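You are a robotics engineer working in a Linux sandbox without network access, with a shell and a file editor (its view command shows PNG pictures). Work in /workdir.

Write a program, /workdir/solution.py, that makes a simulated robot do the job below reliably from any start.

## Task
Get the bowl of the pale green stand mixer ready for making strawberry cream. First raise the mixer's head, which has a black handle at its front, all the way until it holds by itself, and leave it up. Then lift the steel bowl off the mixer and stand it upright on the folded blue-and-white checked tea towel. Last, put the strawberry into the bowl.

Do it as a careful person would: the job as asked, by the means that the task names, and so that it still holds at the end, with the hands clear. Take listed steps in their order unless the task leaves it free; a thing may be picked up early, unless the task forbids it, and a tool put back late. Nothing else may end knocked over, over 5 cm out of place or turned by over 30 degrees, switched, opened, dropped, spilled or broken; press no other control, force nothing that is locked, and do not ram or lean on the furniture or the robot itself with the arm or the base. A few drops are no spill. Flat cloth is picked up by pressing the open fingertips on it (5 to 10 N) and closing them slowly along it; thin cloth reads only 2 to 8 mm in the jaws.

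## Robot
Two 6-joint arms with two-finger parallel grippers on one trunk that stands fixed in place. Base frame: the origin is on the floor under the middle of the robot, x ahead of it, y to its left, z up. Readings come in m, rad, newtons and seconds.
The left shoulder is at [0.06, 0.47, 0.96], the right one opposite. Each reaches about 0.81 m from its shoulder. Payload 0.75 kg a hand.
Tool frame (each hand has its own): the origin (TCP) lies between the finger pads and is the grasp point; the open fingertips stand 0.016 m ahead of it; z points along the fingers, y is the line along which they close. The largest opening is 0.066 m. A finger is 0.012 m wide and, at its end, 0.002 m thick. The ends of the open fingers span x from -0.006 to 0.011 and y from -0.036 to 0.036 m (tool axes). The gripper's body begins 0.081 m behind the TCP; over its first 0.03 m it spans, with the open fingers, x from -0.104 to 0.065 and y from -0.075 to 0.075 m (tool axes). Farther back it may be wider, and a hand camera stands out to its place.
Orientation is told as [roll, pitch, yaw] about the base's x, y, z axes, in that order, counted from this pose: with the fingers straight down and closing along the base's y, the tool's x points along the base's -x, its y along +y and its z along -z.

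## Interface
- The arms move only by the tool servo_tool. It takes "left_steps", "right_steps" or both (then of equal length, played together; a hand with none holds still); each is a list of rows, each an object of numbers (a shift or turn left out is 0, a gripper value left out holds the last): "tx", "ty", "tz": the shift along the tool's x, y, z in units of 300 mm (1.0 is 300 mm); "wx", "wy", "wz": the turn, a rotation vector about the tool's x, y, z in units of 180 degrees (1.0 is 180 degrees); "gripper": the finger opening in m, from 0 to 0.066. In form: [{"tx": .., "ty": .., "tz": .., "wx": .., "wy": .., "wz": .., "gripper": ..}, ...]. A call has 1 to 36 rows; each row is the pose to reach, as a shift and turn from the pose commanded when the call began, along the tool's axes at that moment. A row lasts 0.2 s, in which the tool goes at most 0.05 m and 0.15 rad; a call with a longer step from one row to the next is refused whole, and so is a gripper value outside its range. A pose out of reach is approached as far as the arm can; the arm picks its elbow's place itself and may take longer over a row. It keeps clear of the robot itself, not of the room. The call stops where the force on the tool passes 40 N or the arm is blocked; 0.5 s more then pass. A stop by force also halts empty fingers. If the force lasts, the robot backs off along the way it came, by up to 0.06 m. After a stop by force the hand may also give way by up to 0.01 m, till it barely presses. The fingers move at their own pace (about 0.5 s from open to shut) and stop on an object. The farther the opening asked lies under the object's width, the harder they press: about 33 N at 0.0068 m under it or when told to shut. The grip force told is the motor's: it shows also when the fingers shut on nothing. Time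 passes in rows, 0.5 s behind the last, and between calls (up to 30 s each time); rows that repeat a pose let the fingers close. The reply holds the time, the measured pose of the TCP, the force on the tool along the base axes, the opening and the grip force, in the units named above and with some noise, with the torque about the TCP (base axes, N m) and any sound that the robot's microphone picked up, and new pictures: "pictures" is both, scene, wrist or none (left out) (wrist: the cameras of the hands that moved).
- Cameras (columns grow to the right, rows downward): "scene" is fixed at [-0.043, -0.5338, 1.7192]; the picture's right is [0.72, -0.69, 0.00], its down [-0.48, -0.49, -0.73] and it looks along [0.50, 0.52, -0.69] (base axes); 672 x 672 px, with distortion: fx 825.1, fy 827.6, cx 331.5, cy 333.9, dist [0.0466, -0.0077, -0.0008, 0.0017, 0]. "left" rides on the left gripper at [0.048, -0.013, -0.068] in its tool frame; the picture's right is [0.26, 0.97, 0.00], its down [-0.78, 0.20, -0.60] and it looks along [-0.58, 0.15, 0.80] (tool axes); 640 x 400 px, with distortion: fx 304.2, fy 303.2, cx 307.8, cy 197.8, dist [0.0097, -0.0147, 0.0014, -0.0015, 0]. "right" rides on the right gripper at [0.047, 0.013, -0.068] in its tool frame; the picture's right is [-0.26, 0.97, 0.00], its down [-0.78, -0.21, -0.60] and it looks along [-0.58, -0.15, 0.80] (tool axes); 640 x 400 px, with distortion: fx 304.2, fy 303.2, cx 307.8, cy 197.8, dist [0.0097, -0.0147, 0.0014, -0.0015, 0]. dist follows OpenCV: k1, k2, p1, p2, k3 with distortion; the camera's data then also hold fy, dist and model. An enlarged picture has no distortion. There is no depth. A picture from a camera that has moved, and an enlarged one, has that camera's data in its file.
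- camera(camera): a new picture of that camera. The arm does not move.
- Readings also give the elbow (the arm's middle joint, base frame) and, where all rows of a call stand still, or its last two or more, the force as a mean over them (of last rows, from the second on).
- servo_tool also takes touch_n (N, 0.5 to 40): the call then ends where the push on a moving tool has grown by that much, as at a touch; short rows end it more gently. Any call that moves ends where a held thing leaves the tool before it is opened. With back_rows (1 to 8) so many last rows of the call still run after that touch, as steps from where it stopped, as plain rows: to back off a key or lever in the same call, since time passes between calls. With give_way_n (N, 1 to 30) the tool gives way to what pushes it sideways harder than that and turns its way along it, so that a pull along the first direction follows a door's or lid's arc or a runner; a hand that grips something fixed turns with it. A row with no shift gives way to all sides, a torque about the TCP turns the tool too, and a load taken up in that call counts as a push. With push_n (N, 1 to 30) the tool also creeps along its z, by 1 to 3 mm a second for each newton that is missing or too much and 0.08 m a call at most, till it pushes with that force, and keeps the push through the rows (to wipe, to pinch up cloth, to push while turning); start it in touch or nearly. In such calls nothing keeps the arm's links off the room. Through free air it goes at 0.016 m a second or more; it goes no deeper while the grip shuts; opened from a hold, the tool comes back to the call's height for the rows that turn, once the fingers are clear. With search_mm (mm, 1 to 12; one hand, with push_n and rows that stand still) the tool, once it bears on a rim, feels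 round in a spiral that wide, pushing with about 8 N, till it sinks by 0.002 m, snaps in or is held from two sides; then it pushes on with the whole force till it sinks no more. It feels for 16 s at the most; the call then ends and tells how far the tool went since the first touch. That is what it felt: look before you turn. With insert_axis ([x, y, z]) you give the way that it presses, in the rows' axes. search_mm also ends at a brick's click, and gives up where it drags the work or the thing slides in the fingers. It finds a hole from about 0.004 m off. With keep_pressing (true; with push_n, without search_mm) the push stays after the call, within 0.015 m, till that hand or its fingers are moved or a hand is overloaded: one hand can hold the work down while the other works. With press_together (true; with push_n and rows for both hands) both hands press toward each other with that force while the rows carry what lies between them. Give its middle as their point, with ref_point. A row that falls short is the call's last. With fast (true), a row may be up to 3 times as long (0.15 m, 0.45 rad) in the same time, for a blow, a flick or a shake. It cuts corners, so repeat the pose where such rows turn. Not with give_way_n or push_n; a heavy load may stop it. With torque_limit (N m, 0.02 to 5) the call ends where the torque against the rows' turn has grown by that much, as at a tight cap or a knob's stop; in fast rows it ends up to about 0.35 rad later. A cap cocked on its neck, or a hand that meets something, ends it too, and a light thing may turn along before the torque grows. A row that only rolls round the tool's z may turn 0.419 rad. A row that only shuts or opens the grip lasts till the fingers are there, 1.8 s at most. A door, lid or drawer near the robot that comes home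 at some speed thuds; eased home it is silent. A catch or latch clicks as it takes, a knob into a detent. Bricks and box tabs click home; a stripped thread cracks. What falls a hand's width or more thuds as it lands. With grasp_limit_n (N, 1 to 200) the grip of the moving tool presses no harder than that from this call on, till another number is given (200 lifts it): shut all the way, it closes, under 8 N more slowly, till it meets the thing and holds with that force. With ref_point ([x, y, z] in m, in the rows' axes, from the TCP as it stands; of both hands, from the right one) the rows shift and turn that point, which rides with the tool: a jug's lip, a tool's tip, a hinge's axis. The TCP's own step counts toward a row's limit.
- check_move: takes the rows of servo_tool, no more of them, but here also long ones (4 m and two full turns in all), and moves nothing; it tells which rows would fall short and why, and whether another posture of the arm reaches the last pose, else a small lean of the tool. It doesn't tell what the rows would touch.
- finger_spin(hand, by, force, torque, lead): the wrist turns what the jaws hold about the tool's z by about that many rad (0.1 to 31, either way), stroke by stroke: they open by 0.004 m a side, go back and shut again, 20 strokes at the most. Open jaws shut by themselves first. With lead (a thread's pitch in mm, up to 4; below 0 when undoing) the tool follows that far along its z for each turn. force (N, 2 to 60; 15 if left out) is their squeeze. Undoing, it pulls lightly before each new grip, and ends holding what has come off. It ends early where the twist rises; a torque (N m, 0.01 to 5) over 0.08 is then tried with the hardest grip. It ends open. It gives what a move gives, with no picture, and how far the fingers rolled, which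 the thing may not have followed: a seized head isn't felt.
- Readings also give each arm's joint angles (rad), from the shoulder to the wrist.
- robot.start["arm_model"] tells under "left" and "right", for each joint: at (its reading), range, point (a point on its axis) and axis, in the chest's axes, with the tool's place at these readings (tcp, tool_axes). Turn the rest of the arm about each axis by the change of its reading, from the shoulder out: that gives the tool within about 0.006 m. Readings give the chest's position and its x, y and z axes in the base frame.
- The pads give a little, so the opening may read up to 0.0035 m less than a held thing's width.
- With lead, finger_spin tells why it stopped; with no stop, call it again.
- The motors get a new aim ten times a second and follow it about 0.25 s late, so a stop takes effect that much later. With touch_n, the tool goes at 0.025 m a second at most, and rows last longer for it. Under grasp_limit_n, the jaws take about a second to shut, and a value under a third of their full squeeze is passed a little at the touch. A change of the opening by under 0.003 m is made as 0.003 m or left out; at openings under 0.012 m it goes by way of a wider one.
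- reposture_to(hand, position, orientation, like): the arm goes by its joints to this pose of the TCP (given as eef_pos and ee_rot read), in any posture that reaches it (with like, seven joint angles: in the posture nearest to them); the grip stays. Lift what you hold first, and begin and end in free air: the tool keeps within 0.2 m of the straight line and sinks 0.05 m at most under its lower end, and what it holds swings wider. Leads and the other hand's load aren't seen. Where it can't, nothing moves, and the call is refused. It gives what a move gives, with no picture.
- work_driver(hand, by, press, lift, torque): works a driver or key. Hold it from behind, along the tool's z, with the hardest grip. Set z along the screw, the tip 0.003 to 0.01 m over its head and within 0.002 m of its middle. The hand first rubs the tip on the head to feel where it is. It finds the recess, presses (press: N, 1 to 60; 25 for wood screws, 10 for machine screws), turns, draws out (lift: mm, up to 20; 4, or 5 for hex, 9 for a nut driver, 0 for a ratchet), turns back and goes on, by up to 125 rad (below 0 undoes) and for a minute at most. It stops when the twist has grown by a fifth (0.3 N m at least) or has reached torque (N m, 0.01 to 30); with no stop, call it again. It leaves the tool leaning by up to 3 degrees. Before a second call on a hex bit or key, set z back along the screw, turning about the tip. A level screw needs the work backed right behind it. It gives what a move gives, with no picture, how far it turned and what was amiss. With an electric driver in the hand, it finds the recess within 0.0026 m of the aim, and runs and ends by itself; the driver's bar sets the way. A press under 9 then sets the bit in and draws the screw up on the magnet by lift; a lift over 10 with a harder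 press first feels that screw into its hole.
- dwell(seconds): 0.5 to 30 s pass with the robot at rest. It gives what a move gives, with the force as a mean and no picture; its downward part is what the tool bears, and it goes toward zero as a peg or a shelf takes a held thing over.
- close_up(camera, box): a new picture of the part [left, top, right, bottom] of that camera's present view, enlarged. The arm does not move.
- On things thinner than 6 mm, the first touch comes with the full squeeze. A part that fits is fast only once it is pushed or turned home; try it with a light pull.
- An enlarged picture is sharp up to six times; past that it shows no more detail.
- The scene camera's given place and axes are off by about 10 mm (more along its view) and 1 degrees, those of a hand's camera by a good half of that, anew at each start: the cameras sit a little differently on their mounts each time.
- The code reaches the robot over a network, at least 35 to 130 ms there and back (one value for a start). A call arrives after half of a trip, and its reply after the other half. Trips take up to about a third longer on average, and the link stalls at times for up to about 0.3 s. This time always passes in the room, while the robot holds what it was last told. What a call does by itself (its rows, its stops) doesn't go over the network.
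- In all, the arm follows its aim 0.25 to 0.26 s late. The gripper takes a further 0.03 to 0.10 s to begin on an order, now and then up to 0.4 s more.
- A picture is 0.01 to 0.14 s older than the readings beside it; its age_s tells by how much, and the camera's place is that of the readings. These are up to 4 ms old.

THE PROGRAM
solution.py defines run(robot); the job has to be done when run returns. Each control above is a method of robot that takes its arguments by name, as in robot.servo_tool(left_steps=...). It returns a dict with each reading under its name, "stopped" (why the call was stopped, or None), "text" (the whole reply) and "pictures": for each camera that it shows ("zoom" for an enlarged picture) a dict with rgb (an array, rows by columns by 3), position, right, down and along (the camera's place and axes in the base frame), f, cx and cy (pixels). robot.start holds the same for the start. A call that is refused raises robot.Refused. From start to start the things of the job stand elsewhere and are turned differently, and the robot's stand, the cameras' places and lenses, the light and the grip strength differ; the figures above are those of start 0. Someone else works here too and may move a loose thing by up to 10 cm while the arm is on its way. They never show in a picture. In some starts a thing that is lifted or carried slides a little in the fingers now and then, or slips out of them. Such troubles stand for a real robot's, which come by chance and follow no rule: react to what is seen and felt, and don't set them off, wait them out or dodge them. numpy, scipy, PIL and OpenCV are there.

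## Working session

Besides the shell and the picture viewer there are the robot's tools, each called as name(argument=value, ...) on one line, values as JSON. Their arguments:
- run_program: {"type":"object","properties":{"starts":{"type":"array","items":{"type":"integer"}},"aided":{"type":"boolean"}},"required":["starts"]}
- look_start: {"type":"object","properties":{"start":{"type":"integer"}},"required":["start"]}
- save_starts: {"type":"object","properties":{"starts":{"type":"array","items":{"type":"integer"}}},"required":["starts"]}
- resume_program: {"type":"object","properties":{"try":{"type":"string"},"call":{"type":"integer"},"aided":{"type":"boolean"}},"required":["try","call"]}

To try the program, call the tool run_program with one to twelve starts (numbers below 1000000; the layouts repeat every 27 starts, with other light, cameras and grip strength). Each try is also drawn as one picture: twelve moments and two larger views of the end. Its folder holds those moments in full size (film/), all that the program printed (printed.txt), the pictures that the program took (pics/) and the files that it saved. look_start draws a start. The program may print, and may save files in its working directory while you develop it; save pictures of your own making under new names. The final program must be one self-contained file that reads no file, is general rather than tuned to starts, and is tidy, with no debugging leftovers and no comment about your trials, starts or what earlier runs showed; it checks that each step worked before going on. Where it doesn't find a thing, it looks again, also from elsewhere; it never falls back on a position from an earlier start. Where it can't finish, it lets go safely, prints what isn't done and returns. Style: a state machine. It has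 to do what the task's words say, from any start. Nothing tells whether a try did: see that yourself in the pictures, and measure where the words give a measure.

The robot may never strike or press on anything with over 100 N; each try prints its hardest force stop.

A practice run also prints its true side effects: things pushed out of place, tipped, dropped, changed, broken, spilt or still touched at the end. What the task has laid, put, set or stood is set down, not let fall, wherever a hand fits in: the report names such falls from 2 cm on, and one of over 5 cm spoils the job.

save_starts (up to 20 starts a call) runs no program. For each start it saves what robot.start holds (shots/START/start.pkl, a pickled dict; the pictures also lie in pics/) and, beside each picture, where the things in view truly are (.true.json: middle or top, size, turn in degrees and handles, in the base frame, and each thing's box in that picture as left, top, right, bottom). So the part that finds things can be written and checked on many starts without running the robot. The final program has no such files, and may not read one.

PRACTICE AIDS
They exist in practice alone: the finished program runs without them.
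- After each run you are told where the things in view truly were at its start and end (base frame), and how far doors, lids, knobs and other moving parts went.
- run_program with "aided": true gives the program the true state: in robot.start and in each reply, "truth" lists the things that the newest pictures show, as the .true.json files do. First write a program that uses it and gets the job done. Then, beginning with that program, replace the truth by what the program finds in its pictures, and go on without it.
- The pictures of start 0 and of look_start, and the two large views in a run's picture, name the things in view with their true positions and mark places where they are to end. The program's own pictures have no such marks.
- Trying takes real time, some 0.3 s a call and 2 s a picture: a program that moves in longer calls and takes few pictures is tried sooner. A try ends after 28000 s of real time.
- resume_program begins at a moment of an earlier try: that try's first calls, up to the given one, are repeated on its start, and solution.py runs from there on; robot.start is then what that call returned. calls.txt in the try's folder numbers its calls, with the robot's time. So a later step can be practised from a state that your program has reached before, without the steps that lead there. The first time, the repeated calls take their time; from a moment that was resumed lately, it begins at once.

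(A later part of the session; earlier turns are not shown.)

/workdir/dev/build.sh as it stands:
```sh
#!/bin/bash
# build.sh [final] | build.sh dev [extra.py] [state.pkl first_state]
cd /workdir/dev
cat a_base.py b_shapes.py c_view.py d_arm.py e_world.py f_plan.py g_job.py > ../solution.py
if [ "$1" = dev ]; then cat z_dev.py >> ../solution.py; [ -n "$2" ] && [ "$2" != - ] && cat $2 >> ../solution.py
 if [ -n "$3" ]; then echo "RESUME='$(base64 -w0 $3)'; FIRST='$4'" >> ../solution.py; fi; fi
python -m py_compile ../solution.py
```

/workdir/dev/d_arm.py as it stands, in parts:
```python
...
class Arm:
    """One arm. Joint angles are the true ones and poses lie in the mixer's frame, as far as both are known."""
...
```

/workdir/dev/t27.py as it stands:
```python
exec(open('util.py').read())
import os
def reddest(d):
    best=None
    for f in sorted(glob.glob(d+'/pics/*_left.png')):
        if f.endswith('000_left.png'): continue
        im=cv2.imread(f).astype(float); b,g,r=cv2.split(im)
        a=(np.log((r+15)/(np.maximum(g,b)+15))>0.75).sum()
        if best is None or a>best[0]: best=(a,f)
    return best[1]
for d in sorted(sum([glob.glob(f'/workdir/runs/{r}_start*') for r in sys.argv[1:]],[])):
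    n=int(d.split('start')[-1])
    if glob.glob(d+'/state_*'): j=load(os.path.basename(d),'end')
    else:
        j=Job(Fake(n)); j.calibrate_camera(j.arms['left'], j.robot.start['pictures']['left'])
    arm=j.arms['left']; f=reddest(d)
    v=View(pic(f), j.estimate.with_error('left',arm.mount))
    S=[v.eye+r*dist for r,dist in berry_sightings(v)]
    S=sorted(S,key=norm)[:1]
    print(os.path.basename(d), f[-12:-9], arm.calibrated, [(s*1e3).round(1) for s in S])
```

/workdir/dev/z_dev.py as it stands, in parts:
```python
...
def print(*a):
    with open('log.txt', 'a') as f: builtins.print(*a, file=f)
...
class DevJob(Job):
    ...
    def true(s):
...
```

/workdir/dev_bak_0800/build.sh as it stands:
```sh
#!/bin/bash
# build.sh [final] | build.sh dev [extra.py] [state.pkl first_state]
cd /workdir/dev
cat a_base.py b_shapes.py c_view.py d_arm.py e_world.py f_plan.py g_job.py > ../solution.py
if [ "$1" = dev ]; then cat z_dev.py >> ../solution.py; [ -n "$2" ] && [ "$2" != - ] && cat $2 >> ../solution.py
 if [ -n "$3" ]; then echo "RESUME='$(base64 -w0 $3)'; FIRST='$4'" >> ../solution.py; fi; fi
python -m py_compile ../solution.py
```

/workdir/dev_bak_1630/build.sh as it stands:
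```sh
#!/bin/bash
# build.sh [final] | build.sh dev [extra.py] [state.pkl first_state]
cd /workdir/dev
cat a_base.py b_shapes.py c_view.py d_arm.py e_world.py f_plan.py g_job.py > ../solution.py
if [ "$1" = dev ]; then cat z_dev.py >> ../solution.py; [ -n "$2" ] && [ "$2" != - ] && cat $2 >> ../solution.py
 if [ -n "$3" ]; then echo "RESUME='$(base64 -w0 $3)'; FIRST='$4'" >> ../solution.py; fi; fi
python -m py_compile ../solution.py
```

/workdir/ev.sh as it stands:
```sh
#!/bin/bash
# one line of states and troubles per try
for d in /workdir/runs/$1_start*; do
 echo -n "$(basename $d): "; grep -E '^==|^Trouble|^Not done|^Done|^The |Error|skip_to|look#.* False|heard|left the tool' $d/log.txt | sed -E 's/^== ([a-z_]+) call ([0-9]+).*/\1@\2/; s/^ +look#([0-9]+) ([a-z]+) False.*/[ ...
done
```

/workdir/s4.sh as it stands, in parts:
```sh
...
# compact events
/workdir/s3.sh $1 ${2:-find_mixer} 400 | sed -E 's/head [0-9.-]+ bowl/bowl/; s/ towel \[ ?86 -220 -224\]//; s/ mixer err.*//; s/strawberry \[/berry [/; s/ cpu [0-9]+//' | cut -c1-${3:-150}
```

run_program(starts=[212,213,214,215,216,217,218,219,220,221,222,223], aided=true)

```text
start 212: the program ran to its end; ended at 262 s after 112 calls; force stops 0; side effects: none; picture: runs/063_start212/film.png
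truly, at the start (base frame, m): stand mixer head middle [0.637, -0.056, 1.036], turned to -0.0 degrees (shut 0.0, open 50.0); mixer bowl middle [0.593, -0.126, 0.866], turned -45.0 degrees; folded tea towel middle [0.509, 0.127, 0.758], turned -45.0 degrees; hulled strawberry middle [0.39, 0.009, 0.768], turned 45.0 degrees
truly, at the end (base frame, m): stand mixer head middle [0.697, 0.004, 1.111], turned to 49.7 degrees (shut 0.0, open 50.0); mixer bowl middle [0.532, 0.132, 0.842], turned -1.0 degrees; folded tea towel middle [0.509, 0.127, 0.758], turned -45.0 degrees; hulled strawberry middle [0.54, 0.129, 0.791], turned 45.0 degrees
truly, parts that move: stand mixer head turns from 0 (shut) to 50 (open) degrees: -0 at the start, -0 to 49.7 on the way, 49.7 at the end; stand mixer beater turns from 0 (shut) to 180 (open) degrees: 0 at the start, 0 to 0 on the way, 0 at the end

start 213: the program ran to its end; ended at 474 s after 149 calls; force stops 1, the hardest at 40 N; side effects: none; picture: runs/063_start213/film.png
truly, at the start (base frame, m): stand mixer head middle [0.708, -0.056, 1.036], turned to -0.0 degrees (shut 0.0, open 50.0); mixer bowl middle [0.663, -0.126, 0.866], turned -45.0 degrees; folded tea towel middle [0.58, 0.127, 0.758], turned -45.0 degrees; hulled strawberry middle [0.46, -0.136, 0.768], turned -81.0 degrees
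truly, at the end (base frame, m): stand mixer head middle [0.768, 0.004, 1.112], turned to 49.8 degrees (shut 0.0, open 50.0); mixer bowl middle [0.597, 0.109, 0.842], turned -5.0 degrees; folded tea towel middle [0.58, 0.127, 0.758], turned -45.0 degrees; hulled strawberry middle [0.599, 0.091, 0.791], turned -62.0 degrees
truly, parts that move: stand mixer head turns from 0 (shut) to 50 (open) degrees: -0 at the start, -0 to 50 on the way, 49.8 at the end; stand mixer beater turns from 0 (shut) to 180 (open) degrees: 0 at the start, 0 to 0.1 on the way, 0.1 at the end

start 214: the program ran to its end; ended at 333 s after 137 calls; force stops 0; side effects: none; picture: runs/063_start214/film.png
truly, at the start (base frame, m): stand mixer head middle [0.637, -0.056, 1.036], turned to -0.0 degrees (shut 0.0, open 50.0); mixer bowl middle [0.593, -0.126, 0.866], turned -45.0 degrees; folded tea towel middle [0.509, 0.127, 0.758], turned -45.0 degrees; hulled strawberry middle [0.267, -0.127, 0.768], turned 60.0 degrees
truly, at the end (base frame, m): stand mixer head middle [0.697, 0.005, 1.112], turned to 49.9 degrees (shut 0.0, open 50.0); mixer bowl middle [0.535, 0.13, 0.842], turned -23.0 degrees; folded tea towel middle [0.509, 0.127, 0.758], turned -45.0 degrees; hulled strawberry middle [0.525, 0.113, 0.791], turned 86.0 degrees
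truly, parts that move: stand mixer head turns from 0 (shut) to 50 (open) degrees: -0 at the start, -0 to 50 on the way, 49.9 at the end; stand mixer beater turns from 0 (shut) to 180 (open) degrees: 0 at the start, 0 to 0 on the way, 0 at the end; stand mixer speed dial turns from 0 (shut) to 120 (open) degrees: 0 at the start, 0 to 0 on the way, 0 at the end

start 215: the program ran to its end; ended at 477 s after 173 calls; force stops 0; side effects: none; picture: runs/063_start215/film.png
truly, at the start (base frame, m): stand mixer head middle [0.708, -0.056, 1.036], turned to -0.0 degrees (shut 0.0, open 50.0); mixer bowl middle [0.663, -0.126, 0.866], turned -45.0 degrees; folded tea towel middle [0.58, 0.127, 0.758], turned -45.0 degrees; hulled strawberry middle [0.358, -0.079, 0.768], turned 48.0 degrees
truly, at the end (base frame, m): stand mixer head middle [0.768, 0.005, 1.112], turned to 50.0 degrees (shut 0.0, open 50.0); mixer bowl middle [0.596, 0.138, 0.842], turned 32.0 degrees; folded tea towel middle [0.58, 0.127, 0.758], turned -45.0 degrees; hulled strawberry middle [0.594, 0.11, 0.791], turned 58.0 degrees
truly, parts that move: stand mixer head turns from 0 (shut) to 50 (open) degrees: -0 at the start, -0 to 50 on the way, 50 at the end; stand mixer beater turns from 0 (shut) to 180 (open) degrees: 0 at the start, 0 to 40.4 on the way, 40.4 at the end; stand mixer speed dial turns from 0 (shut) to 120 (open) degrees: 0 at the start, 0 to 0 on the way, 0 at the end

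start 216: the program ran to its end; ended at 379 s after 143 calls; force stops 1, the hardest at 40 N; side effects: none; picture: runs/063_start216/film.png
truly, at the start (base frame, m): stand mixer head middle [0.672, -0.02, 1.036], turned to -0.0 degrees (shut 0.0, open 50.0); mixer bowl middle [0.628, -0.091, 0.866], turned -45.0 degrees; folded tea towel middle [0.544, 0.163, 0.758], turned -45.0 degrees; hulled strawberry middle [0.311, -0.115, 0.768], turned -101.0 degrees
truly, at the end (base frame, m): stand mixer head middle [0.732, 0.04, 1.112], turned to 49.9 degrees (shut 0.0, open 50.0); mixer bowl middle [0.557, 0.161, 0.842], turned -20.0 degrees; folded tea towel middle [0.544, 0.163, 0.758], turned -45.0 degrees; hulled strawberry middle [0.549, 0.153, 0.791], turned -74.0 degrees
truly, parts that move: stand mixer head turns from 0 (shut) to 50 (open) degrees: -0 at the start, -0 to 49.9 on the way, 49.9 at the end; stand mixer beater turns from 0 (shut) to 180 (open) degrees: 0 at the start, 0 to 0.1 on the way, 0.1 at the end

start 217: the program ran to its end; ended at 374 s after 141 calls; force stops 2, the hardest at 40 N; side effects: none; picture: runs/063_start217/film.png
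truly, at the start (base frame, m): stand mixer head middle [0.64, 0.261, 1.036], turned to -0.0 degrees (shut 0.0, open 50.0); mixer bowl middle [0.658, 0.18, 0.866], turned 0.0 degrees; folded tea towel middle [0.42, 0.3, 0.758], turned 0.0 degrees; hulled strawberry middle [0.474, -0.026, 0.768], turned -145.0 degrees
truly, at the end (base frame, m): stand mixer head middle [0.64, 0.346, 1.112], turned to 50.0 degrees (shut 0.0, open 50.0); mixer bowl middle [0.417, 0.28, 0.842], turned -97.0 degrees; folded tea towel middle [0.42, 0.3, 0.758], turned 0.0 degrees; hulled strawberry middle [0.433, 0.274, 0.791], turned -155.0 degrees; stand mixer speed dial middle [0.713, 0.396, 1.056], turned to 0.0 degrees (shut 0.0, open 120.0)
truly, parts that move: stand mixer head turns from 0 (shut) to 50 (open) degrees: -0 at the start, -0 to 50 on the way, 50 at the end; stand mixer beater turns from 0 (shut) to 180 (open) degrees: 0 at the start, 0 to 0 on the way, 0 at the end; stand mixer speed dial turns from 0 (shut) to 120 (open) degrees: 0 at the start, 0 to 0 on the way, 0 at the end

start 218: the program ran to its end; ended at 296 s after 107 calls; force stops 0; side effects: none; picture: runs/063_start218/film.png
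truly, at the start (base frame, m): stand mixer head middle [0.637, -0.127, 1.036], turned to -0.0 degrees (shut 0.0, open 50.0); mixer bowl middle [0.593, -0.197, 0.866], turned -45.0 degrees; folded tea towel middle [0.509, 0.057, 0.758], turned -45.0 degrees; hulled strawberry middle [0.381, -0.081, 0.768], turned 86.0 degrees
truly, at the end (base frame, m): stand mixer head middle [0.697, -0.066, 1.112], turned to 49.9 degrees (shut 0.0, open 50.0); mixer bowl middle [0.542, 0.053, 0.842], turned -9.0 degrees; folded tea towel middle [0.509, 0.057, 0.758], turned -45.0 degrees; hulled strawberry middle [0.547, 0.048, 0.791], turned 119.0 degrees; stand mixer beater middle [0.577, -0.187, 1.074], turned to 0.0 degrees (shut 0.0, open 180.0)
truly, parts that move: stand mixer head turns from 0 (shut) to 50 (open) degrees: -0 at the start, -0 to 49.9 on the way, 49.9 at the end; stand mixer beater turns from 0 (shut) to 180 (open) degrees: 0 at the start, 0 to 0 on the way, 0 at the end

start 219: the program ran to its end; ended at 362 s after 160 calls; force stops 1, the hardest at 40 N; side effects: none; picture: runs/063_start219/film.png
truly, at the start (base frame, m): stand mixer head middle [0.637, -0.056, 1.036], turned to -0.0 degrees (shut 0.0, open 50.0); mixer bowl middle [0.593, -0.126, 0.866], turned -45.0 degrees; folded tea towel middle [0.509, 0.127, 0.758], turned -45.0 degrees; hulled strawberry middle [0.39, -0.134, 0.768], turned 94.0 degrees
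truly, at the end (base frame, m): stand mixer head middle [0.696, 0.004, 1.111], turned to 49.4 degrees (shut 0.0, open 50.0); mixer bowl middle [0.536, 0.126, 0.842], turned 2.0 degrees; folded tea towel middle [0.509, 0.127, 0.758], turned -45.0 degrees; hulled strawberry middle [0.529, 0.122, 0.787], turned 75.0 degrees
truly, parts that move: stand mixer head turns from 0 (shut) to 50 (open) degrees: -0 at the start, -0 to 49.4 on the way, 49.4 at the end; stand mixer beater turns from 0 (shut) to 180 (open) degrees: 0 at the start, 0 to 0 on the way, 0 at the end; stand mixer speed dial turns from 0 (shut) to 120 (open) degrees: 0 at the start, 0 to 0 on the way, 0 at the end

start 220: the program ran to its end; ended at 251 s after 101 calls; force stops 1, the hardest at 40 N; side effects: none; picture: runs/063_start220/film.png
truly, at the start (base frame, m): stand mixer head middle [0.637, -0.056, 1.036], turned to -0.0 degrees (shut 0.0, open 50.0); mixer bowl middle [0.593, -0.126, 0.866], turned -45.0 degrees; folded tea towel middle [0.509, 0.127, 0.758], turned -45.0 degrees; hulled strawberry middle [0.444, -0.018, 0.768], turned -26.0 degrees
truly, at the end (base frame, m): stand mixer head middle [0.697, 0.004, 1.112], turned to 49.8 degrees (shut 0.0, open 50.0); mixer bowl middle [0.534, 0.122, 0.842], turned -23.0 degrees; folded tea towel middle [0.509, 0.127, 0.758], turned -45.0 degrees; hulled strawberry middle [0.544, 0.121, 0.791], turned -20.0 degrees
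truly, parts that move: stand mixer head turns from 0 (shut) to 50 (open) degrees: -0 at the start, -0 to 49.8 on the way, 49.8 at the end; stand mixer beater turns from 0 (shut) to 180 (open) degrees: 0 at the start, 0 to 0 on the way, 0 at the end

start 221: the program ran to its end; ended at 330 s after 137 calls; force stops 1, the hardest at 40 N; side effects: none; picture: runs/063_start221/film.png
truly, at the start (base frame, m): stand mixer head middle [0.637, -0.056, 1.036], turned to -0.0 degrees (shut 0.0, open 50.0); mixer bowl middle [0.593, -0.126, 0.866], turned -45.0 degrees; folded tea towel middle [0.509, 0.127, 0.758], turned -45.0 degrees; hulled strawberry middle [0.423, -0.15, 0.768], turned -41.0 degrees
truly, at the end (base frame, m): stand mixer head middle [0.696, 0.003, 1.111], turned to 49.2 degrees (shut 0.0, open 50.0); mixer bowl middle [0.545, 0.132, 0.842], turned 5.0 degrees; folded tea towel middle [0.509, 0.127, 0.758], turned -45.0 degrees; hulled strawberry middle [0.551, 0.118, 0.791], turned 15.0 degrees
truly, parts that move: stand mixer head turns from 0 (shut) to 50 (open) degrees: -0 at the start, -0 to 50 on the way, 49.2 at the end; stand mixer beater turns from 0 (shut) to 180 (open) degrees: 0 at the start, 0 to 0 on the way, 0 at the end; stand mixer speed dial turns from 0 (shut) to 120 (open) degrees: 0 at the start, 0 to 0 on the way, 0 at the end

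start 222: the program ran to its end; ended at 318 s after 113 calls; force stops 0; side effects: none; picture: runs/063_start222/film.png
truly, at the start (base frame, m): stand mixer head middle [0.672, -0.091, 1.036], turned to -0.0 degrees (shut 0.0, open 50.0); mixer bowl middle [0.628, -0.161, 0.866], turned -45.0 degrees; folded tea towel middle [0.544, 0.092, 0.758], turned -45.0 degrees; hulled strawberry middle [0.43, -0.04, 0.768], turned 79.0 degrees
truly, at the end (base frame, m): stand mixer head middle [0.733, -0.031, 1.112], turned to 50.0 degrees (shut 0.0, open 50.0); mixer bowl middle [0.57, 0.094, 0.842], turned -2.0 degrees; folded tea towel middle [0.544, 0.092, 0.758], turned -45.0 degrees; hulled strawberry middle [0.574, 0.094, 0.791], turned 86.0 degrees
truly, parts that move: stand mixer head turns from 0 (shut) to 50 (open) degrees: -0 at the start, -0 to 50 on the way, 50 at the end; stand mixer beater turns from 0 (shut) to 180 (open) degrees: 0 at the start, 0 to 0 on the way, 0 at the end

start 223: the program ran to its end; ended at 231 s after 101 calls; force stops 8, the hardest at 40 N; side effects: none; picture: runs/063_start223/film.png
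truly, at the start (base frame, m): stand mixer head middle [0.64, 0.261, 1.036], turned to -0.0 degrees (shut 0.0, open 50.0); mixer bowl middle [0.658, 0.18, 0.866], turned 0.0 degrees; folded tea towel middle [0.42, 0.3, 0.758], turned 0.0 degrees; hulled strawberry middle [0.407, -0.042, 0.768], turned -152.0 degrees
truly, at the end (base frame, m): stand mixer head middle [0.64, 0.346, 1.112], turned to 50.0 degrees (shut 0.0, open 50.0); mixer bowl middle [0.413, 0.272, 0.842], turned -93.0 degrees; folded tea towel middle [0.42, 0.3, 0.758], turned 0.0 degrees; hulled strawberry middle [0.418, 0.263, 0.791], turned -162.0 degrees
truly, parts that move: stand mixer head turns from 0 (shut) to 50 (open) degrees: -0 at the start, -0 to 50 on the way, 50 at the end; stand mixer beater turns from 0 (shut) to 180 (open) degrees: 0 at the start, 0 to 0 on the way, 0 at the end
```

```bash
cd /workdir && (cd dev && ./build.sh) && ./ev.sh 063 420; cd dev && python t27.py 063; cd ../runs; for d in 063_start*; do echo -n "$d: "; awk '/^== grasp_berry/{on=1} /^== release_berry|^== recover/{on=0} on && /rows=/{match($0,/w=[0-9.]+/); w=substr($0,RSTART+2,RLENGTH-2); if (w<0.06) printf "%s ", w*1000} /^\* berry_grip/{printf "[tilt %s] ", $5}' $d/log.txt | cut -c1-120; grep '^== release_berry' $d/log.txt | tail -1 | sed -E 's/.*strawberry/   release/'; done
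```

```text
063_start212: grasp_handle@0 grasp_bowl@38 carry_bowl@44 grasp_berry@83 [no fit left#90] carry_berry@96 Done. 

063_start213: grasp_handle@0 grasp_bowl@44 carry_bowl@50 grasp_berry@83 [no fit right#85] carry_berry@94 grasp_berry@104 [no fit left#113] Trouble: the strawberry is not where it was. recover@114 grasp_berry@117 [no fit left#119] carry_berry@126 [no fit left#131] Done. 

063_start214: grasp_handle@0 grasp_bowl@39 carry_bowl@45 grasp_berry@87 [no fit left#93] Trouble: the strawberry is not where it was. recover@94 grasp_berry@97 [no fit right#100] carry_berry@106 grasp_berry@116 [no fit left#118] carry_berry@124 Done. 

063_start215: grasp_handle@0 grasp_bowl@45 carry_bowl@51 [#52 'stopped in row 8: the held thing left the tool'] Trouble: the right hand lost its hold. recover@52 [no fit scene#57] * skip_to None grasp_bowl@63 carry_bowl@71 grasp_bowl@105 carry_bowl@125 grasp_berry@145 [no fit left#147] carry_berry@153 [no fit left#157] Done. 

063_start216: grasp_handle@0 grasp_bowl@48 carry_bowl@54 grasp_bowl@86 * skip_to None carry_bowl@99 [no fit scene#117] grasp_berry@121 [no fit left#123] carry_berry@129 [no fit left#132] Done. 

063_start217: grasp_handle@0 grasp_bowl@42 carry_bowl@48 [#50 'stopped in row 32: the held thing left the tool'] Trouble: the left hand lost its hold. recover@50 [no fit scene#55] grasp_bowl@57 carry_bowl@63 grasp_berry@89 [no fit left#91] Trouble: the strawberry is not where it was. recover@94 grasp_berry@100 [no fit right#105] carry_berry@111 grasp_berry@119 [no fit left#122] carry_berry@128 Done. 

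063_start218: grasp_handle@0 grasp_bowl@36 carry_bowl@42 grasp_berry@68 [no fit left#77] carry_berry@83 [no fit left#88] Done. 

063_start219: grasp_handle@0 grasp_bowl@34 carry_bowl@40 [no fit scene#68] grasp_bowl@69 carry_bowl@80 grasp_berry@101 [no fit left#103] Trouble: the strawberry is not where it was. recover@106 [no fit right#116] grasp_berry@116 [no fit right#118] carry_berry@125 grasp_berry@135 [no fit left#138] carry_berry@144 [no fit left#148] Done. 

063_start220: grasp_handle@0 grasp_bowl@34 carry_bowl@40 grasp_berry@75 carry_berry@88 Done. 

063_start221: grasp_handle@0 grasp_bowl@42 carry_bowl@48 grasp_berry@83 [no fit right#85] Trouble: the strawberry is not where it was. recover@89 grasp_berry@95 [no fit right#97] carry_berry@103 grasp_berry@111 [no fit left#118] carry_berry@124 Done. 

063_start222: grasp_handle@0 grasp_bowl@35 carry_bowl@41 grasp_berry@77 carry_berry@92 Done. 

063_start223: grasp_handle@0 [no fit left#4] [no fit left#6] grasp_bowl@48 carry_bowl@54 [no fit scene#77] grasp_berry@79 [no fit left#81] carry_berry@87 [no fit left#90] Done. 

063_start212 123 True [array([-6.5,  1.3, 14.5])]
063_start213 163 True [array([0.4, 1.1, 5.9])]
063_start214 155 True [array([4.1, 1. , 6.8])]
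063_start215 187 True [array([-0.5, -0.6,  5. ])]
063_start216 162 True [array([3.1, 0.3, 4.3])]
063_start217 160 True [array([2.1, 0.2, 6.8])]
063_start218 112 True [array([2.5, 0.8, 5.7])]
063_start219 177 True [array([-2.5,  0.5,  7.8])]
063_start220 114 True [array([-2.4,  2.1, 15.9])]
063_start221 155 True [array([-2.6,  0.9,  8.7])]
063_start222 122 True [array([3.4, 0.7, 9.7])]
063_start223 113 True [array([ 3.4, -0. ,  3.7])]
063_start212: [tilt 30] [tilt 30] 30.9 31.4 31.4 31.4 31.4 
   release [  57 -192 -183]
063_start213: [tilt 15] 31.2 31.2 31.2 31.2 31.2 [tilt 40] [tilt 40] [tilt 40] 30.8 31.2 31.2 31.2 31.2 31.2 31.2 31.2 
   release [  95 -175 -184]
063_start214: [tilt 50] [tilt 40] [tilt 0] 31 31 31 31 31 [tilt 30] 31 31 31 31 31 
   release [  82 -195 -185]
063_start215: [tilt 30] 30.4 30.4 30.4 30.4 30.4 30.4 
   release [  88 -196 -182]
063_start216: [tilt 40] 31.5 31.5 31.5 31.5 31.5 
   release [  92 -202 -178]
063_start217: [tilt 40] [tilt 30] [tilt 30] 31.6 31.6 31.6 31.6 31.6 [tilt 30] 31.4 31.4 31.4 31.4 31.4 
   release [ 112 -206 -182]
063_start218: [tilt 40] [tilt 40] 31.1 31.1 31.1 31.1 31.1 31.1 31.1 31.1 
   release [  60 -183 -180]
063_start219: [tilt 40] [tilt 15] 31.5 31.3 31.3 31.3 31.3 [tilt 30] 30.9 30.9 30.9 30.9 30.9 30.9 
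   release [  91 -185 -185]
063_start220: [tilt 50] [tilt 50] 31.3 31.3 31.3 31.3 31.3 
   release [  62 -185 -184]
063_start221: [tilt 15] [tilt 0] 30.9 30.9 30.9 30.9 30.9 [tilt 30] [tilt 30] 30.9 30.9 30.9 30.9 30.9 
   release [  60 -176 -182]
063_start222: [tilt 40] [tilt 40] 32 32 32 32 32 32 32 
   release [  60 -193 -186]
063_start223: [tilt 40] 31.6 31.6 31.6 31.6 31.6 
   release [ 128 -222 -184]
```

```bash
cd /workdir/runs && for s in 215; do echo "--- $s"; awk '/^== grasp_bowl/{on=1} /^== check_berry/{on=0} on' 063_start$s/log.txt | grep -v 'rows=1 ' | sed -E 's/ mixer err.*//; s/ towel \[.*\] strawberry \[[^]]*\]//; s/ cpu [0-9]+//; s/head [0-9.]+ bowl/bowl/' | cut -c1-185; done
```

```text
--- 215
== grasp_bowl call 45 bowl [ 205    0 -116] tilt 0 yaw 0 foot 0.79
* rim_grip right 300 50 -1 0 [ 107 -220  -66] 15
   #46 t=150 r rows=34 F=[0.1, 1.0, 5.4] w=0.0657 g=0.1 p [324 -52  13] q [ 0.4   0.35  1.56 -2.25 -0.73 -1.41]
  look#47 right True rim:19/21 foot:11/15 shift [ 1.1 -2.5 -0.4] [-0.3 -0.3  0.4] |z| 0.7
   #48 t=152 r rows=5 F=[-14.8, -9.5, 0.3] w=0.0657 g=0.1 p [284 -69 -19] q [ 0.47  0.48  1.47 -2.19 -0.65 -1.45]
   #49 t=154 r rows=3 F=[-14.6, -9.0, 1.1] w=0.0356 g=0.0 p [283 -69 -18] q [ 0.47  0.48  1.47 -2.19 -0.64 -1.45]
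   #50 t=156 r rows=7 F=[-16.3, -12.0, 2.2] w=0.0356 g=0.0 p [238 -93 -61] q [ 0.54  0.66  1.31 -2.22 -0.59 -1.39]
   #51 t=157 r rows=3 F=[-14.1, -7.8, 2.5] w=0.0083 g=33.3 p [238 -94 -63] q [ 0.54  0.66  1.31 -2.21 -0.59 -1.39]
== carry_bowl call 51 bowl [ 210    2 -115] tilt 1 yaw -4 foot 0.788
   #52 t=160 r rows=8 F=[-5.3, -2.9, -2.6] w=0.0 g=26.4 ['stopped in row 8: the held thing left the tool']
Trouble: the right hand lost its hold.
== recover call 52 bowl [ 187  -27 -116] tilt 0 yaw 33 foot 0.79
* let go bowl [ 187  -27 -116] tilt 0 yaw 33 foot 0.79
   #53 t=161 r rows=2 F=[10.0, 7.0, -2.0] w=0.0 g=25.5 p [ 225 -124  -19] q [ 0.6   0.64  1.21 -2.33 -0.64 -1.35]
   #54 t=163 r rows=3 F=[-4.2, -1.5, -2.0] w=0.036 g=0.1 p [ 225 -124  -20] q [ 0.59  0.64  1.21 -2.34 -0.64 -1.35]
   #55 t=167 r rows=14 F=[18.3, 10.7, 0.1] w=0.036 g=0.1 p [305 -83  64] q [ 0.46  0.32  1.46 -2.29 -0.77 -1.43]
   #56 t=168 r rows=3 F=[-1.6, 0.5, -0.5] w=0.066 g=0.0 p [305 -83  64] q [ 0.46  0.32  1.46 -2.28 -0.77 -1.44]
== check_head call 56 bowl [ 187  -27 -116] tilt 0 yaw 33 foot 0.791
  look#57 scene False rim:5/64 foot:14/26 shift [ 0.1 -0.6  0.1] [-0.  0. -0.] |z| 0.3
* find_head 49.9
== check_bowl call 57 bowl [ 187  -27 -116] tilt 0 yaw 33 foot 0.791
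  look#58 scene True head:127/158 handle:30/40 foot:14/26 shift [ 1.2 -0.9  0.1] [-0.  -0.  -0.1] |z| 0.3
* find_towel None
   #59 t=174 r rows=36 F=[14.7, 5.6, -0.5] w=0.066 g=0.0 ["right hand out of reach, approached as far as the arm can: row 17 (row 17: the arm can't take that pose from this posture; sho
* skip_to None
   #61 t=181 r rows=25 F=[11.9, 0.3, 8.8] w=0.066 g=0.2 p [702   4 174] q [-0.01 -0.31  1.57  0.04  1.93 -0.02]
  look#62 scene True head:124/158 handle:31/40 foot:15/26 shift [ 0.8 -0.5 -0. ] [-0.  -0.  -0.1] |z| 0.2
* find_towel (array([  85, -224]), -1)
  look#63 scene True head:124/158 handle:30/40 foot:14/26 shift [ 0.6 -0.3 -0. ] [-0.  0. -0.] |z| 0.2
* fit_bowl mid [ 186  -29 -117] foot [ 186  -30 -192] tilt 0.6
* find_towel (array([  85, -224]), -1)
== grasp_bowl call 63 bowl [ 187  -27 -116] tilt 0 yaw 33 foot 0.791
* rim_grip right 285 50 -1 15 [ 106 -220  -66] 36
   #64 t=188 r rows=22 F=[1.0, -0.1, 6.5] w=0.066 g=0.0 p [ 297 -110   11] q [0.65 0.3  1.69 0.57 0.23 2.05]
  look#65 right True rim:33/41 foot:9/19 shift [-0.7 -0.8 -1.2] [-0.1 -0.2  0. ] |z| 0.7
   #66 t=190 r rows=5 F=[-13.6, -10.0, 2.0] w=0.066 g=0.0 p [ 258 -111  -18] q [0.67 0.46 1.55 0.54 0.21 2.07]
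   #67 t=191 r rows=2 F=[-11.0, -8.1, 0.9] w=0.066 g=0.0 p [ 255 -113  -19] q [0.67 0.46 1.55 0.6  0.2  2.02]
   #68 t=192 r rows=3 F=[-12.8, -8.7, 1.2] w=0.036 g=0.0 p [ 256 -113  -20] q [0.67 0.46 1.55 0.57 0.2  2.05]
   #69 t=195 r rows=9 F=[-16.1, -10.2, 1.3] w=0.036 g=0.1 p [ 206 -126  -65] q [0.65 0.72 1.21 0.67 0.44 2.16]
   #70 t=196 r rows=2 F=[-18.0, -12.0, 1.3] w=0.036 g=0.1 p [ 205 -126  -61] q [0.65 0.72 1.2  0.67 0.45 2.16]
   #71 t=197 r rows=3 F=[-16.6, -11.0, 0.3] w=0.0086 g=32.9 p [ 205 -126  -64] q [0.65 0.72 1.2  0.66 0.45 2.18]
== carry_bowl call 71 bowl [ 192  -26 -116] tilt 1 yaw 31 foot 0.789
   #72 t=201 r rows=14 F=[-0.3, -0.7, 2.3] w=0.0089 g=32.7 p [ 206 -130  -40] q [0.67 0.72 1.08 0.42 0.62 2.29]
* moved bowl [ 179  -41 -113] tilt 9 yaw 40 foot 0.772 nominal [179. -37. -27.] load [ -1. -18. -12.   4. -13. -35.]
   #73 t=204 r rows=12 F=[-2.1, -1.7, -14.9] w=0.0112 g=33.0 p [ 221 -203  -38] q [0.72 0.72 1.07 0.62 0.78 2.02]
   #74 t=206 r rows=10 F=[-2.0, -1.7, -0.5] w=0.0076 g=33.2 p [ 215 -282  -43] q [0.84 0.73 1.12 0.79 0.63 1.77]
   #75 t=214 r rows=36 F=[-3.0, -4.0, -3.1] w=0.0076 g=33.0 p [ 191 -286  -41] q [0.85 0.81 0.96 0.71 0.64 1.85]
   #76 t=222 r rows=36 F=[-5.2, -6.3, 0.1] w=0.0076 g=32.8 p [ 177 -292  -40] q [0.86 0.89 0.81 0.67 0.71 1.91]
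   #77 t=228 r rows=24 F=[4.0, 3.6, 1.8] w=0.0076 g=33.0 p [ 168 -292  -38] q [0.86 0.94 0.72 0.65 0.74 1.94]
* moved bowl [  90 -227  -93] tilt 11 yaw 68 foot 0.788 nominal [ 106. -220.  -17.] load [ -1. -22.  -8.   8.  -7. -29.]
== aim_bowl call 77 bowl [  90 -227  -93] tilt 11 yaw 68 foot 0.788
  look#78 scene True head:126/158 handle:31/40 foot:14/34 shift [ 0.5 -0.2  0. ] [-0. -0. -0.] |z| 0.2
* fit_bowl mid [  93 -229  -91] foot [  83 -239 -164] tilt 11.5
* find_towel (array([  85, -224]), -1)
   #79 t=231 r rows=10 F=[3.0, 4.2, -17.2] w=0.0076 g=33.0 p [ 195 -282  -69] q [0.86 0.95 0.7  0.47 0.92 1.96]
* moved bowl [ 120 -216 -127] tilt 1 yaw 73 foot 0.777 nominal [ 121. -217.  -48.] load [  0. -33. -10.  11.  -6. -23.]
== stand_bowl call 79 bowl [ 120 -216 -127] tilt 1 yaw 73 foot 0.777
* let go bowl [ 119 -218 -139] tilt 1 yaw 73 foot 0.764
   #98 t=246 r rows=2 F=[17.6, 19.6, 4.0] w=0.0073 g=32.8 p [ 195 -287  -84] q [0.86 0.94 0.77 0.51 0.85 1.93]
   #99 t=247 r rows=3 F=[-0.1, -0.6, -2.4] w=0.0363 g=0.0 p [ 195 -287  -84] q [0.86 0.94 0.77 0.51 0.85 1.93]
   #100 t=255 r rows=36 F=[-2.6, -2.7, 2.0] w=0.0363 g=0.0 p [ 211 -273  -60] q [0.85 0.84 0.88 0.45 0.85 1.91]
   #101 t=263 r rows=36 F=[17.2, 21.3, -2.8] w=0.0363 g=0.0 p [ 214 -270  -63] q [0.85 0.77 1.07 0.57 0.66 1.72]
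   #102 t=266 r rows=11 F=[14.1, 17.0, -1.5] w=0.0363 g=0.1 p [ 262 -239   -2] q [0.8  0.49 1.37 0.62 0.6  1.55]
   #103 t=267 r rows=3 F=[15.3, 15.3, -1.7] w=0.066 g=0.0 p [ 264 -239   -3] q [0.8  0.48 1.37 0.62 0.6  1.55]
== check_head call 103 bowl [ 118 -218 -140] tilt 0 yaw 73 foot 0.767
  look#104 scene True rim:41/62 foot:13/34 shift [-0.3  0.3 -0.3] [ 0.  -0.1  0.1] |z| 0.7
* find_head 49.8
== check_bowl call 104 bowl [ 118 -218 -140] tilt 0 yaw 73 foot 0.767
  look#105 scene True head:125/157 handle:30/40 foot:14/34 shift [ 0.7 -0.5 -0. ] [-0.   0.  -0.1] |z| 0.2
* fit_bowl mid [ 117 -223 -141] foot [ 116 -223 -216] tilt 0.8
* find_towel None
== grasp_bowl call 105 bowl [ 118 -218 -140] tilt 0 yaw 73 foot 0.767
* rim_grip left 240 -20 1 0 [  85 -224  -66] 43
   #106 t=274 r rows=18 F=[12.2, 1.5, 8.6] w=0.066 g=0.1 p [703   0 181] q [-0.01 -0.32  1.56  0.05  1.92 -0.02]
   #107 t=282 l rows=36 F=[-3.6, 3.0, -9.5] w=0.066 g=0.2 p [  71 -311  264] q [-0.49  0.16  0.98 -0.09  1.12 -1.59]
   #108 t=290 l rows=36 F=[6.2, -3.0, 3.4] w=0.066 g=0.0 p [ 121 -237  279] q [-0.61  0.3   0.86 -0.11  0.9  -1.96]
   #109 t=297 l rows=36 F=[6.1, -3.6, 9.9] w=0.066 g=0.0 p [ 180 -191  303] q [-0.71  0.4   0.74 -0.11  0.72 -2.31]
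   #110 t=299 l rows=3 F=[2.2, -0.8, 7.2] w=0.066 g=0.0 p [ 183 -184  296] q [-0.72  0.42  0.75 -0.14  0.68 -2.31]
  look#111 left True head:108/145 handle:24/40 foot:17/19 rim:10/24 shift [-1.1  1.3 -6.1] [-1.9  4.1 -1.1] |z| 1.6
   #112 t=304 l rows=21 F=[-18.6, 13.7, -12.7] w=0.066 g=0.1 p [ 142 -265  144] q [-0.67  0.44  0.81  0.02  1.39 -2.58]
  look#113 left True head:0/0 handle:0/0 foot:2/9 rim:87/88 shift [ 1.3 -3.3 -0.4] [-0.6 -0.6 -0.7] |z| 1.7
* rim_grip left 225 0 -1 0 [  85 -224  -66] 43
   #114 t=313 l rows=36 F=[-3.6, 2.1, -0.1] w=0.066 g=0.0 p [ 135 -274  113] q [-0.64  0.45  0.88 -0.02  1.4  -1.56]
   #115 t=320 l rows=36 F=[2.4, -1.2, 6.1] w=0.066 g=0.1 p [ 129 -284  101] q [-0.63  0.44  0.93 -0.02  1.41 -0.82]
   #116 t=328 l rows=36 F=[-7.3, 3.8, -7.9] w=0.066 g=0.1 p [ 123 -295   67] q [-0.62  0.45  1.   -0.02  1.41  0.09]
   #117 t=336 l rows=36 F=[3.6, -2.4, 6.8] w=0.066 g=0.1 p [ 118 -307   43] q [-0.6   0.44  1.09 -0.03  1.39  0.96]
   #118 t=339 l rows=14 F=[9.2, -6.4, -0.2] w=0.066 g=0.2 p [ 114 -323   30] q [-0.59  0.43  1.14 -0.03  1.42  1.79]
  look#119 left True rim:53/59 foot:0/10 shift [-0.8 -1.5 -0.1] [-0.1  0.3  0.2] |z| 0.9
   #120 t=342 l rows=7 F=[2.4, -0.8, 5.6] w=0.066 g=0.2 p [ 114 -321  -33] q [-0.59  0.48  1.28 -0.02  1.25  1.79]
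   #121 t=343 l rows=3 F=[10.5, -7.2, -2.4] w=0.066 g=0.1 p [ 116 -321  -26] q [-0.59  0.47  1.26 -0.02  1.27  1.79]
   #122 t=344 l rows=2 F=[15.3, -10.5, 0.3] w=0.066 g=0.1 p [ 114 -321  -29] q [-0.59  0.47  1.28 -0.02  1.26  1.79]
   #123 t=345 l rows=3 F=[12.1, -8.1, -0.6] w=0.036 g=0.1 p [ 114 -322  -32] q [-0.59  0.47  1.29 -0.02  1.25  1.79]
   #124 t=347 l rows=8 F=[1.9, -2.4, 6.1] w=0.036 g=0.1 p [ 113 -320  -96] q [-0.59  0.54  1.38 -0.02  1.08  1.8 ]
   #125 t=349 l rows=3 F=[4.3, -3.1, 8.1] w=0.003 g=33.2 p [ 114 -321 -100] q [-0.59  0.55  1.39 -0.03  1.08  1.8 ]
== carry_bowl call 125 bowl [ 113 -219 -138] tilt 4 yaw 77 foot 0.761
   #126 t=352 l rows=12 F=[-4.5, 4.1, -1.3] w=0.0033 g=33.6 p [ 115 -320  -73] q [-0.6   0.56  1.28 -0.    1.24  1.78]
* moved bowl [ 115 -220 -118] tilt 0 yaw 76 foot 0.789 nominal [ 119. -222.  -42.] load [  3. -17.  -9.  -5.  -3.  -0.]
   #127 t=355 l rows=14 F=[3.5, -3.5, -15.3] w=0.0033 g=32.9 p [  82 -323  -69] q [-0.53  0.56  1.25 -0.02  1.25  1.86]
* moved bowl [  81 -223 -112] tilt 1 yaw 76 foot 0.792 nominal [  85. -224.  -37.] load [  3. -19.  -2.  -4.  -7.  -2.]
== aim_bowl call 127 bowl [  81 -223 -112] tilt 1 yaw 76 foot 0.792
  look#128 scene True head:127/157 handle:30/40 foot:13/34 shift [ 0.5 -0.1 -0.1] [-0.  0. -0.] |z| 0.2
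* fit_bowl mid [  81 -223 -110] foot [  81 -222 -185] tilt 1.2
* find_towel None
   #129 t=357 l rows=5 F=[-0.9, 2.3, -1.0] w=0.0033 g=33.0 p [  87 -326  -79] q [-0.54  0.57  1.26 -0.01  1.25  1.83]
* moved bowl [  86 -227 -124] tilt 1 yaw 76 foot 0.782 nominal [  85. -226.  -47.] load [  4. -19. -11.  -7.  -3.   4.]
== stand_bowl call 129 bowl [  86 -227 -124] tilt 1 yaw 76 foot 0.782
* let go bowl [  84 -223 -139] tilt 3 yaw 77 foot 0.763
   #139 t=365 l rows=2 F=[4.7, -1.8, 1.8] w=0.0026 g=33.1 p [  86 -325  -98] q [-0.54  0.59  1.3  -0.    1.19  1.83]
   #140 t=367 l rows=3 F=[3.0, -0.7, 0.2] w=0.0356 g=0.0 p [  87 -324  -98] q [-0.55  0.59  1.3  -0.    1.18  1.83]
   #141 t=371 l rows=20 F=[-11.6, 7.3, -1.5] w=0.0356 g=0.1 p [  92 -318   16] q [-0.56  0.55  0.99 -0.    1.53  1.82]
   #142 t=373 l rows=3 F=[0.2, 0.1, 4.0] w=0.0657 g=0.1 p [  92 -318   16] q [-0.56  0.55  0.99 -0.    1.53  1.82]
== check_head call 142 bowl [  84 -221 -140] tilt 0 yaw 77 foot 0.767
  look#143 scene True rim:58/90 foot:12/34 shift [-0.   0.7  0.1] [-0.  -0.   0.1] |z| 0.6
* find_head 49.9
== check_bowl call 143 bowl [  84 -221 -140] tilt 0 yaw 77 foot 0.767
  look#144 scene True head:126/158 handle:31/40 foot:13/34 shift [0.3 0.3 0.1] [-0.  0. -0.] |z| 0.3
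* fit_bowl mid [  82 -225 -141] foot [  82 -225 -216] tilt 0.5
* find_towel None
```

```bash
cd /workdir/runs && for s in 217; do echo "--- $s"; awk '/^== grasp_bowl/{on=1} /^== check_berry/{on=0} on' 063_start$s/log.txt | grep -v 'rows=1 ' | sed -E 's/ mixer err.*//; s/ towel \[.*\] strawberry \[[^]]*\]//; s/ cpu [0-9]+//; s/head [0-9.]+ bowl/bowl/' | cut -c1-185 | head -48; done
```

```text
--- 217
== grasp_bowl call 42 bowl [ 205    0 -116] tilt 0 yaw 0 foot 0.79
* rim_grip left 285 -40 1 15 [  86 -219  -66] -90
   #43 t=113 l rows=30 F=[0.8, -0.9, 5.9] w=0.0659 g=0.0 p [ 180 -127   23] q [-0.4   0.2   1.69 -0.61  0.57 -1.74]
  look#44 left True rim:32/41 foot:13/17 shift [ 2.9  1.  -1.4] [-0.5 -0.1 -0.4] |z| 1.3
   #45 t=115 l rows=5 F=[-12.0, 6.8, 0.7] w=0.0659 g=0.2 p [ 209 -110  -16] q [-0.45  0.33  1.64 -0.62  0.5  -1.74]
   #46 t=116 l rows=3 F=[-7.9, 4.2, 1.6] w=0.0359 g=0.0 p [ 211 -110  -14] q [-0.45  0.33  1.64 -0.63  0.5  -1.74]
   #47 t=118 l rows=8 F=[-15.9, 7.3, 0.0] w=0.0359 g=0.1 p [248 -90 -65] q [-0.46  0.57  1.37 -0.65  0.7  -1.9 ]
   #48 t=120 l rows=3 F=[-12.0, 6.1, 0.9] w=0.0068 g=33.0 p [247 -89 -66] q [-0.45  0.58  1.37 -0.65  0.7  -1.91]
== carry_bowl call 48 bowl [ 206   -1 -116] tilt 1 yaw 0 foot 0.79
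   #49 t=125 l rows=20 F=[3.1, -0.5, 1.4] w=0.0062 g=33.0 p [248 -86 -43] q [-0.47  0.52  1.39 -0.59  0.63 -1.91]
* moved bowl [212   7 -98] tilt 3 yaw -4 foot 0.801 nominal [209.   1. -19.] load [  1. -20.  -5.  -0.  -7.  31.]
   #50 t=132 l rows=36 F=[-0.6, -0.7, -1.9] w=0.0 g=26.4 ['stopped in row 32: the held thing left the tool']
Trouble: the left hand lost its hold.
== recover call 50 bowl [ 243  -34 -116] tilt 5 yaw -19 foot 0.781
* let go bowl [ 243  -34 -116] tilt 5 yaw -19 foot 0.781
   #52 t=135 l rows=3 F=[1.1, -1.9, -0.9] w=0.036 g=0.1 p [ 242 -136  -29] q [-0.44  0.43  1.5  -0.78  0.82 -1.45]
   #53 t=139 l rows=15 F=[14.1, -5.8, -0.8] w=0.036 g=0.1 p [ 164 -165   52] q [-0.31  0.08  1.79 -0.88  0.76 -1.17]
   #54 t=141 l rows=3 F=[-3.4, 0.2, -2.0] w=0.066 g=0.1 p [ 164 -165   52] q [-0.31  0.08  1.79 -0.88  0.76 -1.17]
== check_head call 54 bowl [ 238  -30 -116] tilt 0 yaw -19 foot 0.79
  look#55 scene False rim:17/90 foot:27/35 shift [-0.6  0.6  0.3] [-0.   0.1  0. ] |z| 0.6
* find_head 48.7
== check_bowl call 55 bowl [ 238  -30 -116] tilt 0 yaw -19 foot 0.79
  look#56 scene True head:121/167 handle:40/40 foot:19/35 shift [ 0.1  0.6 -1. ] [-0.  -0.1  0. ] |z| 0.7
* find_towel (array([  86, -219]), 0)
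  look#57 scene True head:114/167 handle:39/40 foot:21/35 shift [ 0.2  0.4 -0.6] [-0. -0.  0.] |z| 0.5
* fit_bowl mid [ 244  -30 -118] foot [ 243  -30 -193] tilt 0.3
* find_towel (array([  86, -219]), 0)
== grasp_bowl call 57 bowl [ 238  -30 -116] tilt 0 yaw -19 foot 0.79
* rim_grip left 285 -40 1 15 [  86 -219  -66] -94
   #58 t=158 l rows=4 F=[-13.7, 3.8, -2.5] w=0.066 g=0.0 p [ 173 -143   19] q [-0.31  0.23  1.65 -0.81  0.85 -1.29]
  look#59 left True rim:29/39 foot:11/13 shift [2.4 0.9 1.3] [ 0.1 -0.2 -0. ] |z| 1.2
   #60 t=159 l rows=5 F=[-12.7, 5.9, 0.3] w=0.066 g=0.0 p [ 210 -134  -15] q [-0.38  0.33  1.62 -0.84  0.76 -1.28]
   #61 t=161 l rows=3 F=[-11.8, 4.1, 0.3] w=0.036 g=0.0 p [ 210 -134  -16] q [-0.38  0.34  1.62 -0.84  0.76 -1.28]
   #62 t=163 l rows=8 F=[-15.1, 7.7, 0.1] w=0.036 g=0.0 p [ 251 -127  -68] q [-0.43  0.58  1.37 -0.76  0.94 -1.54]
   #63 t=164 l rows=3 F=[-13.8, 5.5, -0.1] w=0.0074 g=32.2 p [ 252 -128  -68] q [-0.43  0.58  1.37 -0.76  0.94 -1.55]
== carry_bowl call 63 bowl [ 238  -32 -116] tilt 1 yaw -19 foot 0.789
   #64 t=170 l rows=25 F=[3.9, -1.5, -15.0] w=0.0071 g=33.1 p [ 252 -124  -38] q [-0.44  0.49  1.42 -0.75  0.85 -1.51]
* moved bowl [245 -27 -87] tilt 5 yaw -21 foot 0.807 nominal [244. -29. -13.] load [  2. -15. -15.  -7.   6.  26.]
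   #65 t=175 l rows=20 F=[2.0, -1.5, -1.2] w=0.0071 g=33.5 p [ 263 -153  -43] q [-0.45  0.51  1.41 -0.79  0.98 -1.33]
   #66 t=179 l rows=18 F=[-4.6, 1.7, -3.2] w=0.0071 g=33.4 p [ 221 -207  -45] q [-0.39  0.49  1.44 -0.77  1.32 -0.95]
   #67 t=184 l rows=21 F=[1.4, -1.4, -1.6] w=0.0071 g=33.4 p [ 140 -232  -42] q [-0.27  0.48  1.46 -0.63  1.61 -0.58]
   #68 t=188 l rows=17 F=[2.9, -3.0, -14.2] w=0.0071 g=33.1 p [  55 -245  -37] q [-0.14  0.44  1.49 -0.47  1.77 -0.31]
   #69 t=190 l rows=7 F=[1.1, -1.1, -2.2] w=0.0071 g=33.4 p [  -2 -250  -45] q [-0.03  0.45  1.52 -0.38  1.83 -0.15]
* moved bowl [  87 -225  -93] tilt 6 yaw -97 foot 0.798 nominal [  87. -218.  -20.] load [ -2.  -4. -16.  -2.  12.  21.]
== aim_bowl call 69 bowl [  87 -225  -93] tilt 6 yaw -97 foot 0.798
  look#70 scene True head:131/154 handle:39/40 foot:23/43 shift [-0.1  0.7 -0.6] [-0. -0.  0.] |z| 0.4
* fit_bowl mid [  89 -225  -98] foot [  91 -232 -172] tilt 6.0
* find_towel None
```

```bash
cd /workdir/dev && cat > x19.py <<'E'
STOP_AT = 'aim_bowl'
_f0 = Arm.follow
JOB = [None]
def follow1(self, aims, pace, floor=None): return _f0(self, aims, pace, -9 if self.burden is not None else floor)
Arm.follow = follow1
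_c0 = Arm.command
def command1(self, rows, **o):
    try: return _c0(self, rows, **o)
    finally:
        T = self.robot.truth
        print('      *', JOB[0].true()[:60], {k: v.get('now') for k, v in T.items() if 'beater' in k}, 'M', self.robot.last[self.side + '_moment'])
Arm.command = command1
_r0 = restore
def restore(spy):
    JOB[0] = _r0(spy); return JOB[0]
_mb = DevJob.move_bowl
def mb(s, way, tol):
    _mb(s, way, tol)
    if s.robot.n > 85: raise SystemError('enough')
DevJob.move_bowl = mb
_rec = DevJob.recover
def rec(s): raise SystemError('lost')
DevJob.recover = rec
E
./build.sh dev x19.py ../runs/063_start215/state_051_carry_bowl.pkl carry_bowl
```

```text
(no output)
```

resume_program(try="063_start215", call=51, aided=true)

```text
start 215: the program ran to its end; ended at 163 s after 7 calls; force stops 0; side effects: mixer beater is still touched; picture: runs/064_start215/film.png
truly, at the start (base frame, m): stand mixer head middle [0.708, -0.056, 1.036], turned to -0.0 degrees (shut 0.0, open 50.0); mixer bowl middle [0.663, -0.126, 0.866], turned -45.0 degrees; folded tea towel middle [0.58, 0.127, 0.758], turned -45.0 degrees; hulled strawberry middle [0.358, -0.079, 0.768], turned 48.0 degrees
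truly, at the end (base frame, m): stand mixer head middle [0.768, 0.005, 1.112], turned to 50.0 degrees (shut 0.0, open 50.0); mixer bowl middle [0.656, -0.094, 0.866], turned -40.0 degrees; folded tea towel middle [0.58, 0.127, 0.758], turned -45.0 degrees; hulled strawberry middle [0.358, -0.079, 0.768], turned 48.0 degrees; stand mixer beater middle [0.648, -0.116, 1.074], turned to 2.4 degrees (shut 0.0, open 180.0); stand mixer middle [0.7, -0.064, 0.862], turned -45.0 degrees; stand mixer speed dial middle [0.855, -0.012, 1.056], turned to 0.0 degrees (shut 0.0, open 120.0); dining table middle [0.776, -0.143, 0.375], turned -42.0 degrees; stand mixer cord middle [0.895, 0.033, 0.757]
truly, parts that move: stand mixer head turns from 0 (shut) to 50 (open) degrees: -0 at the start, -0 to 50 on the way, 50 at the end; stand mixer beater turns from 0 (shut) to 180 (open) degrees: 0 at the start, 0 to 2.4 on the way, 2.4 at the end; stand mixer speed dial turns from 0 (shut) to 120 (open) degrees: 0 at the start, 0 to 0 on the way, 0 at the end
```

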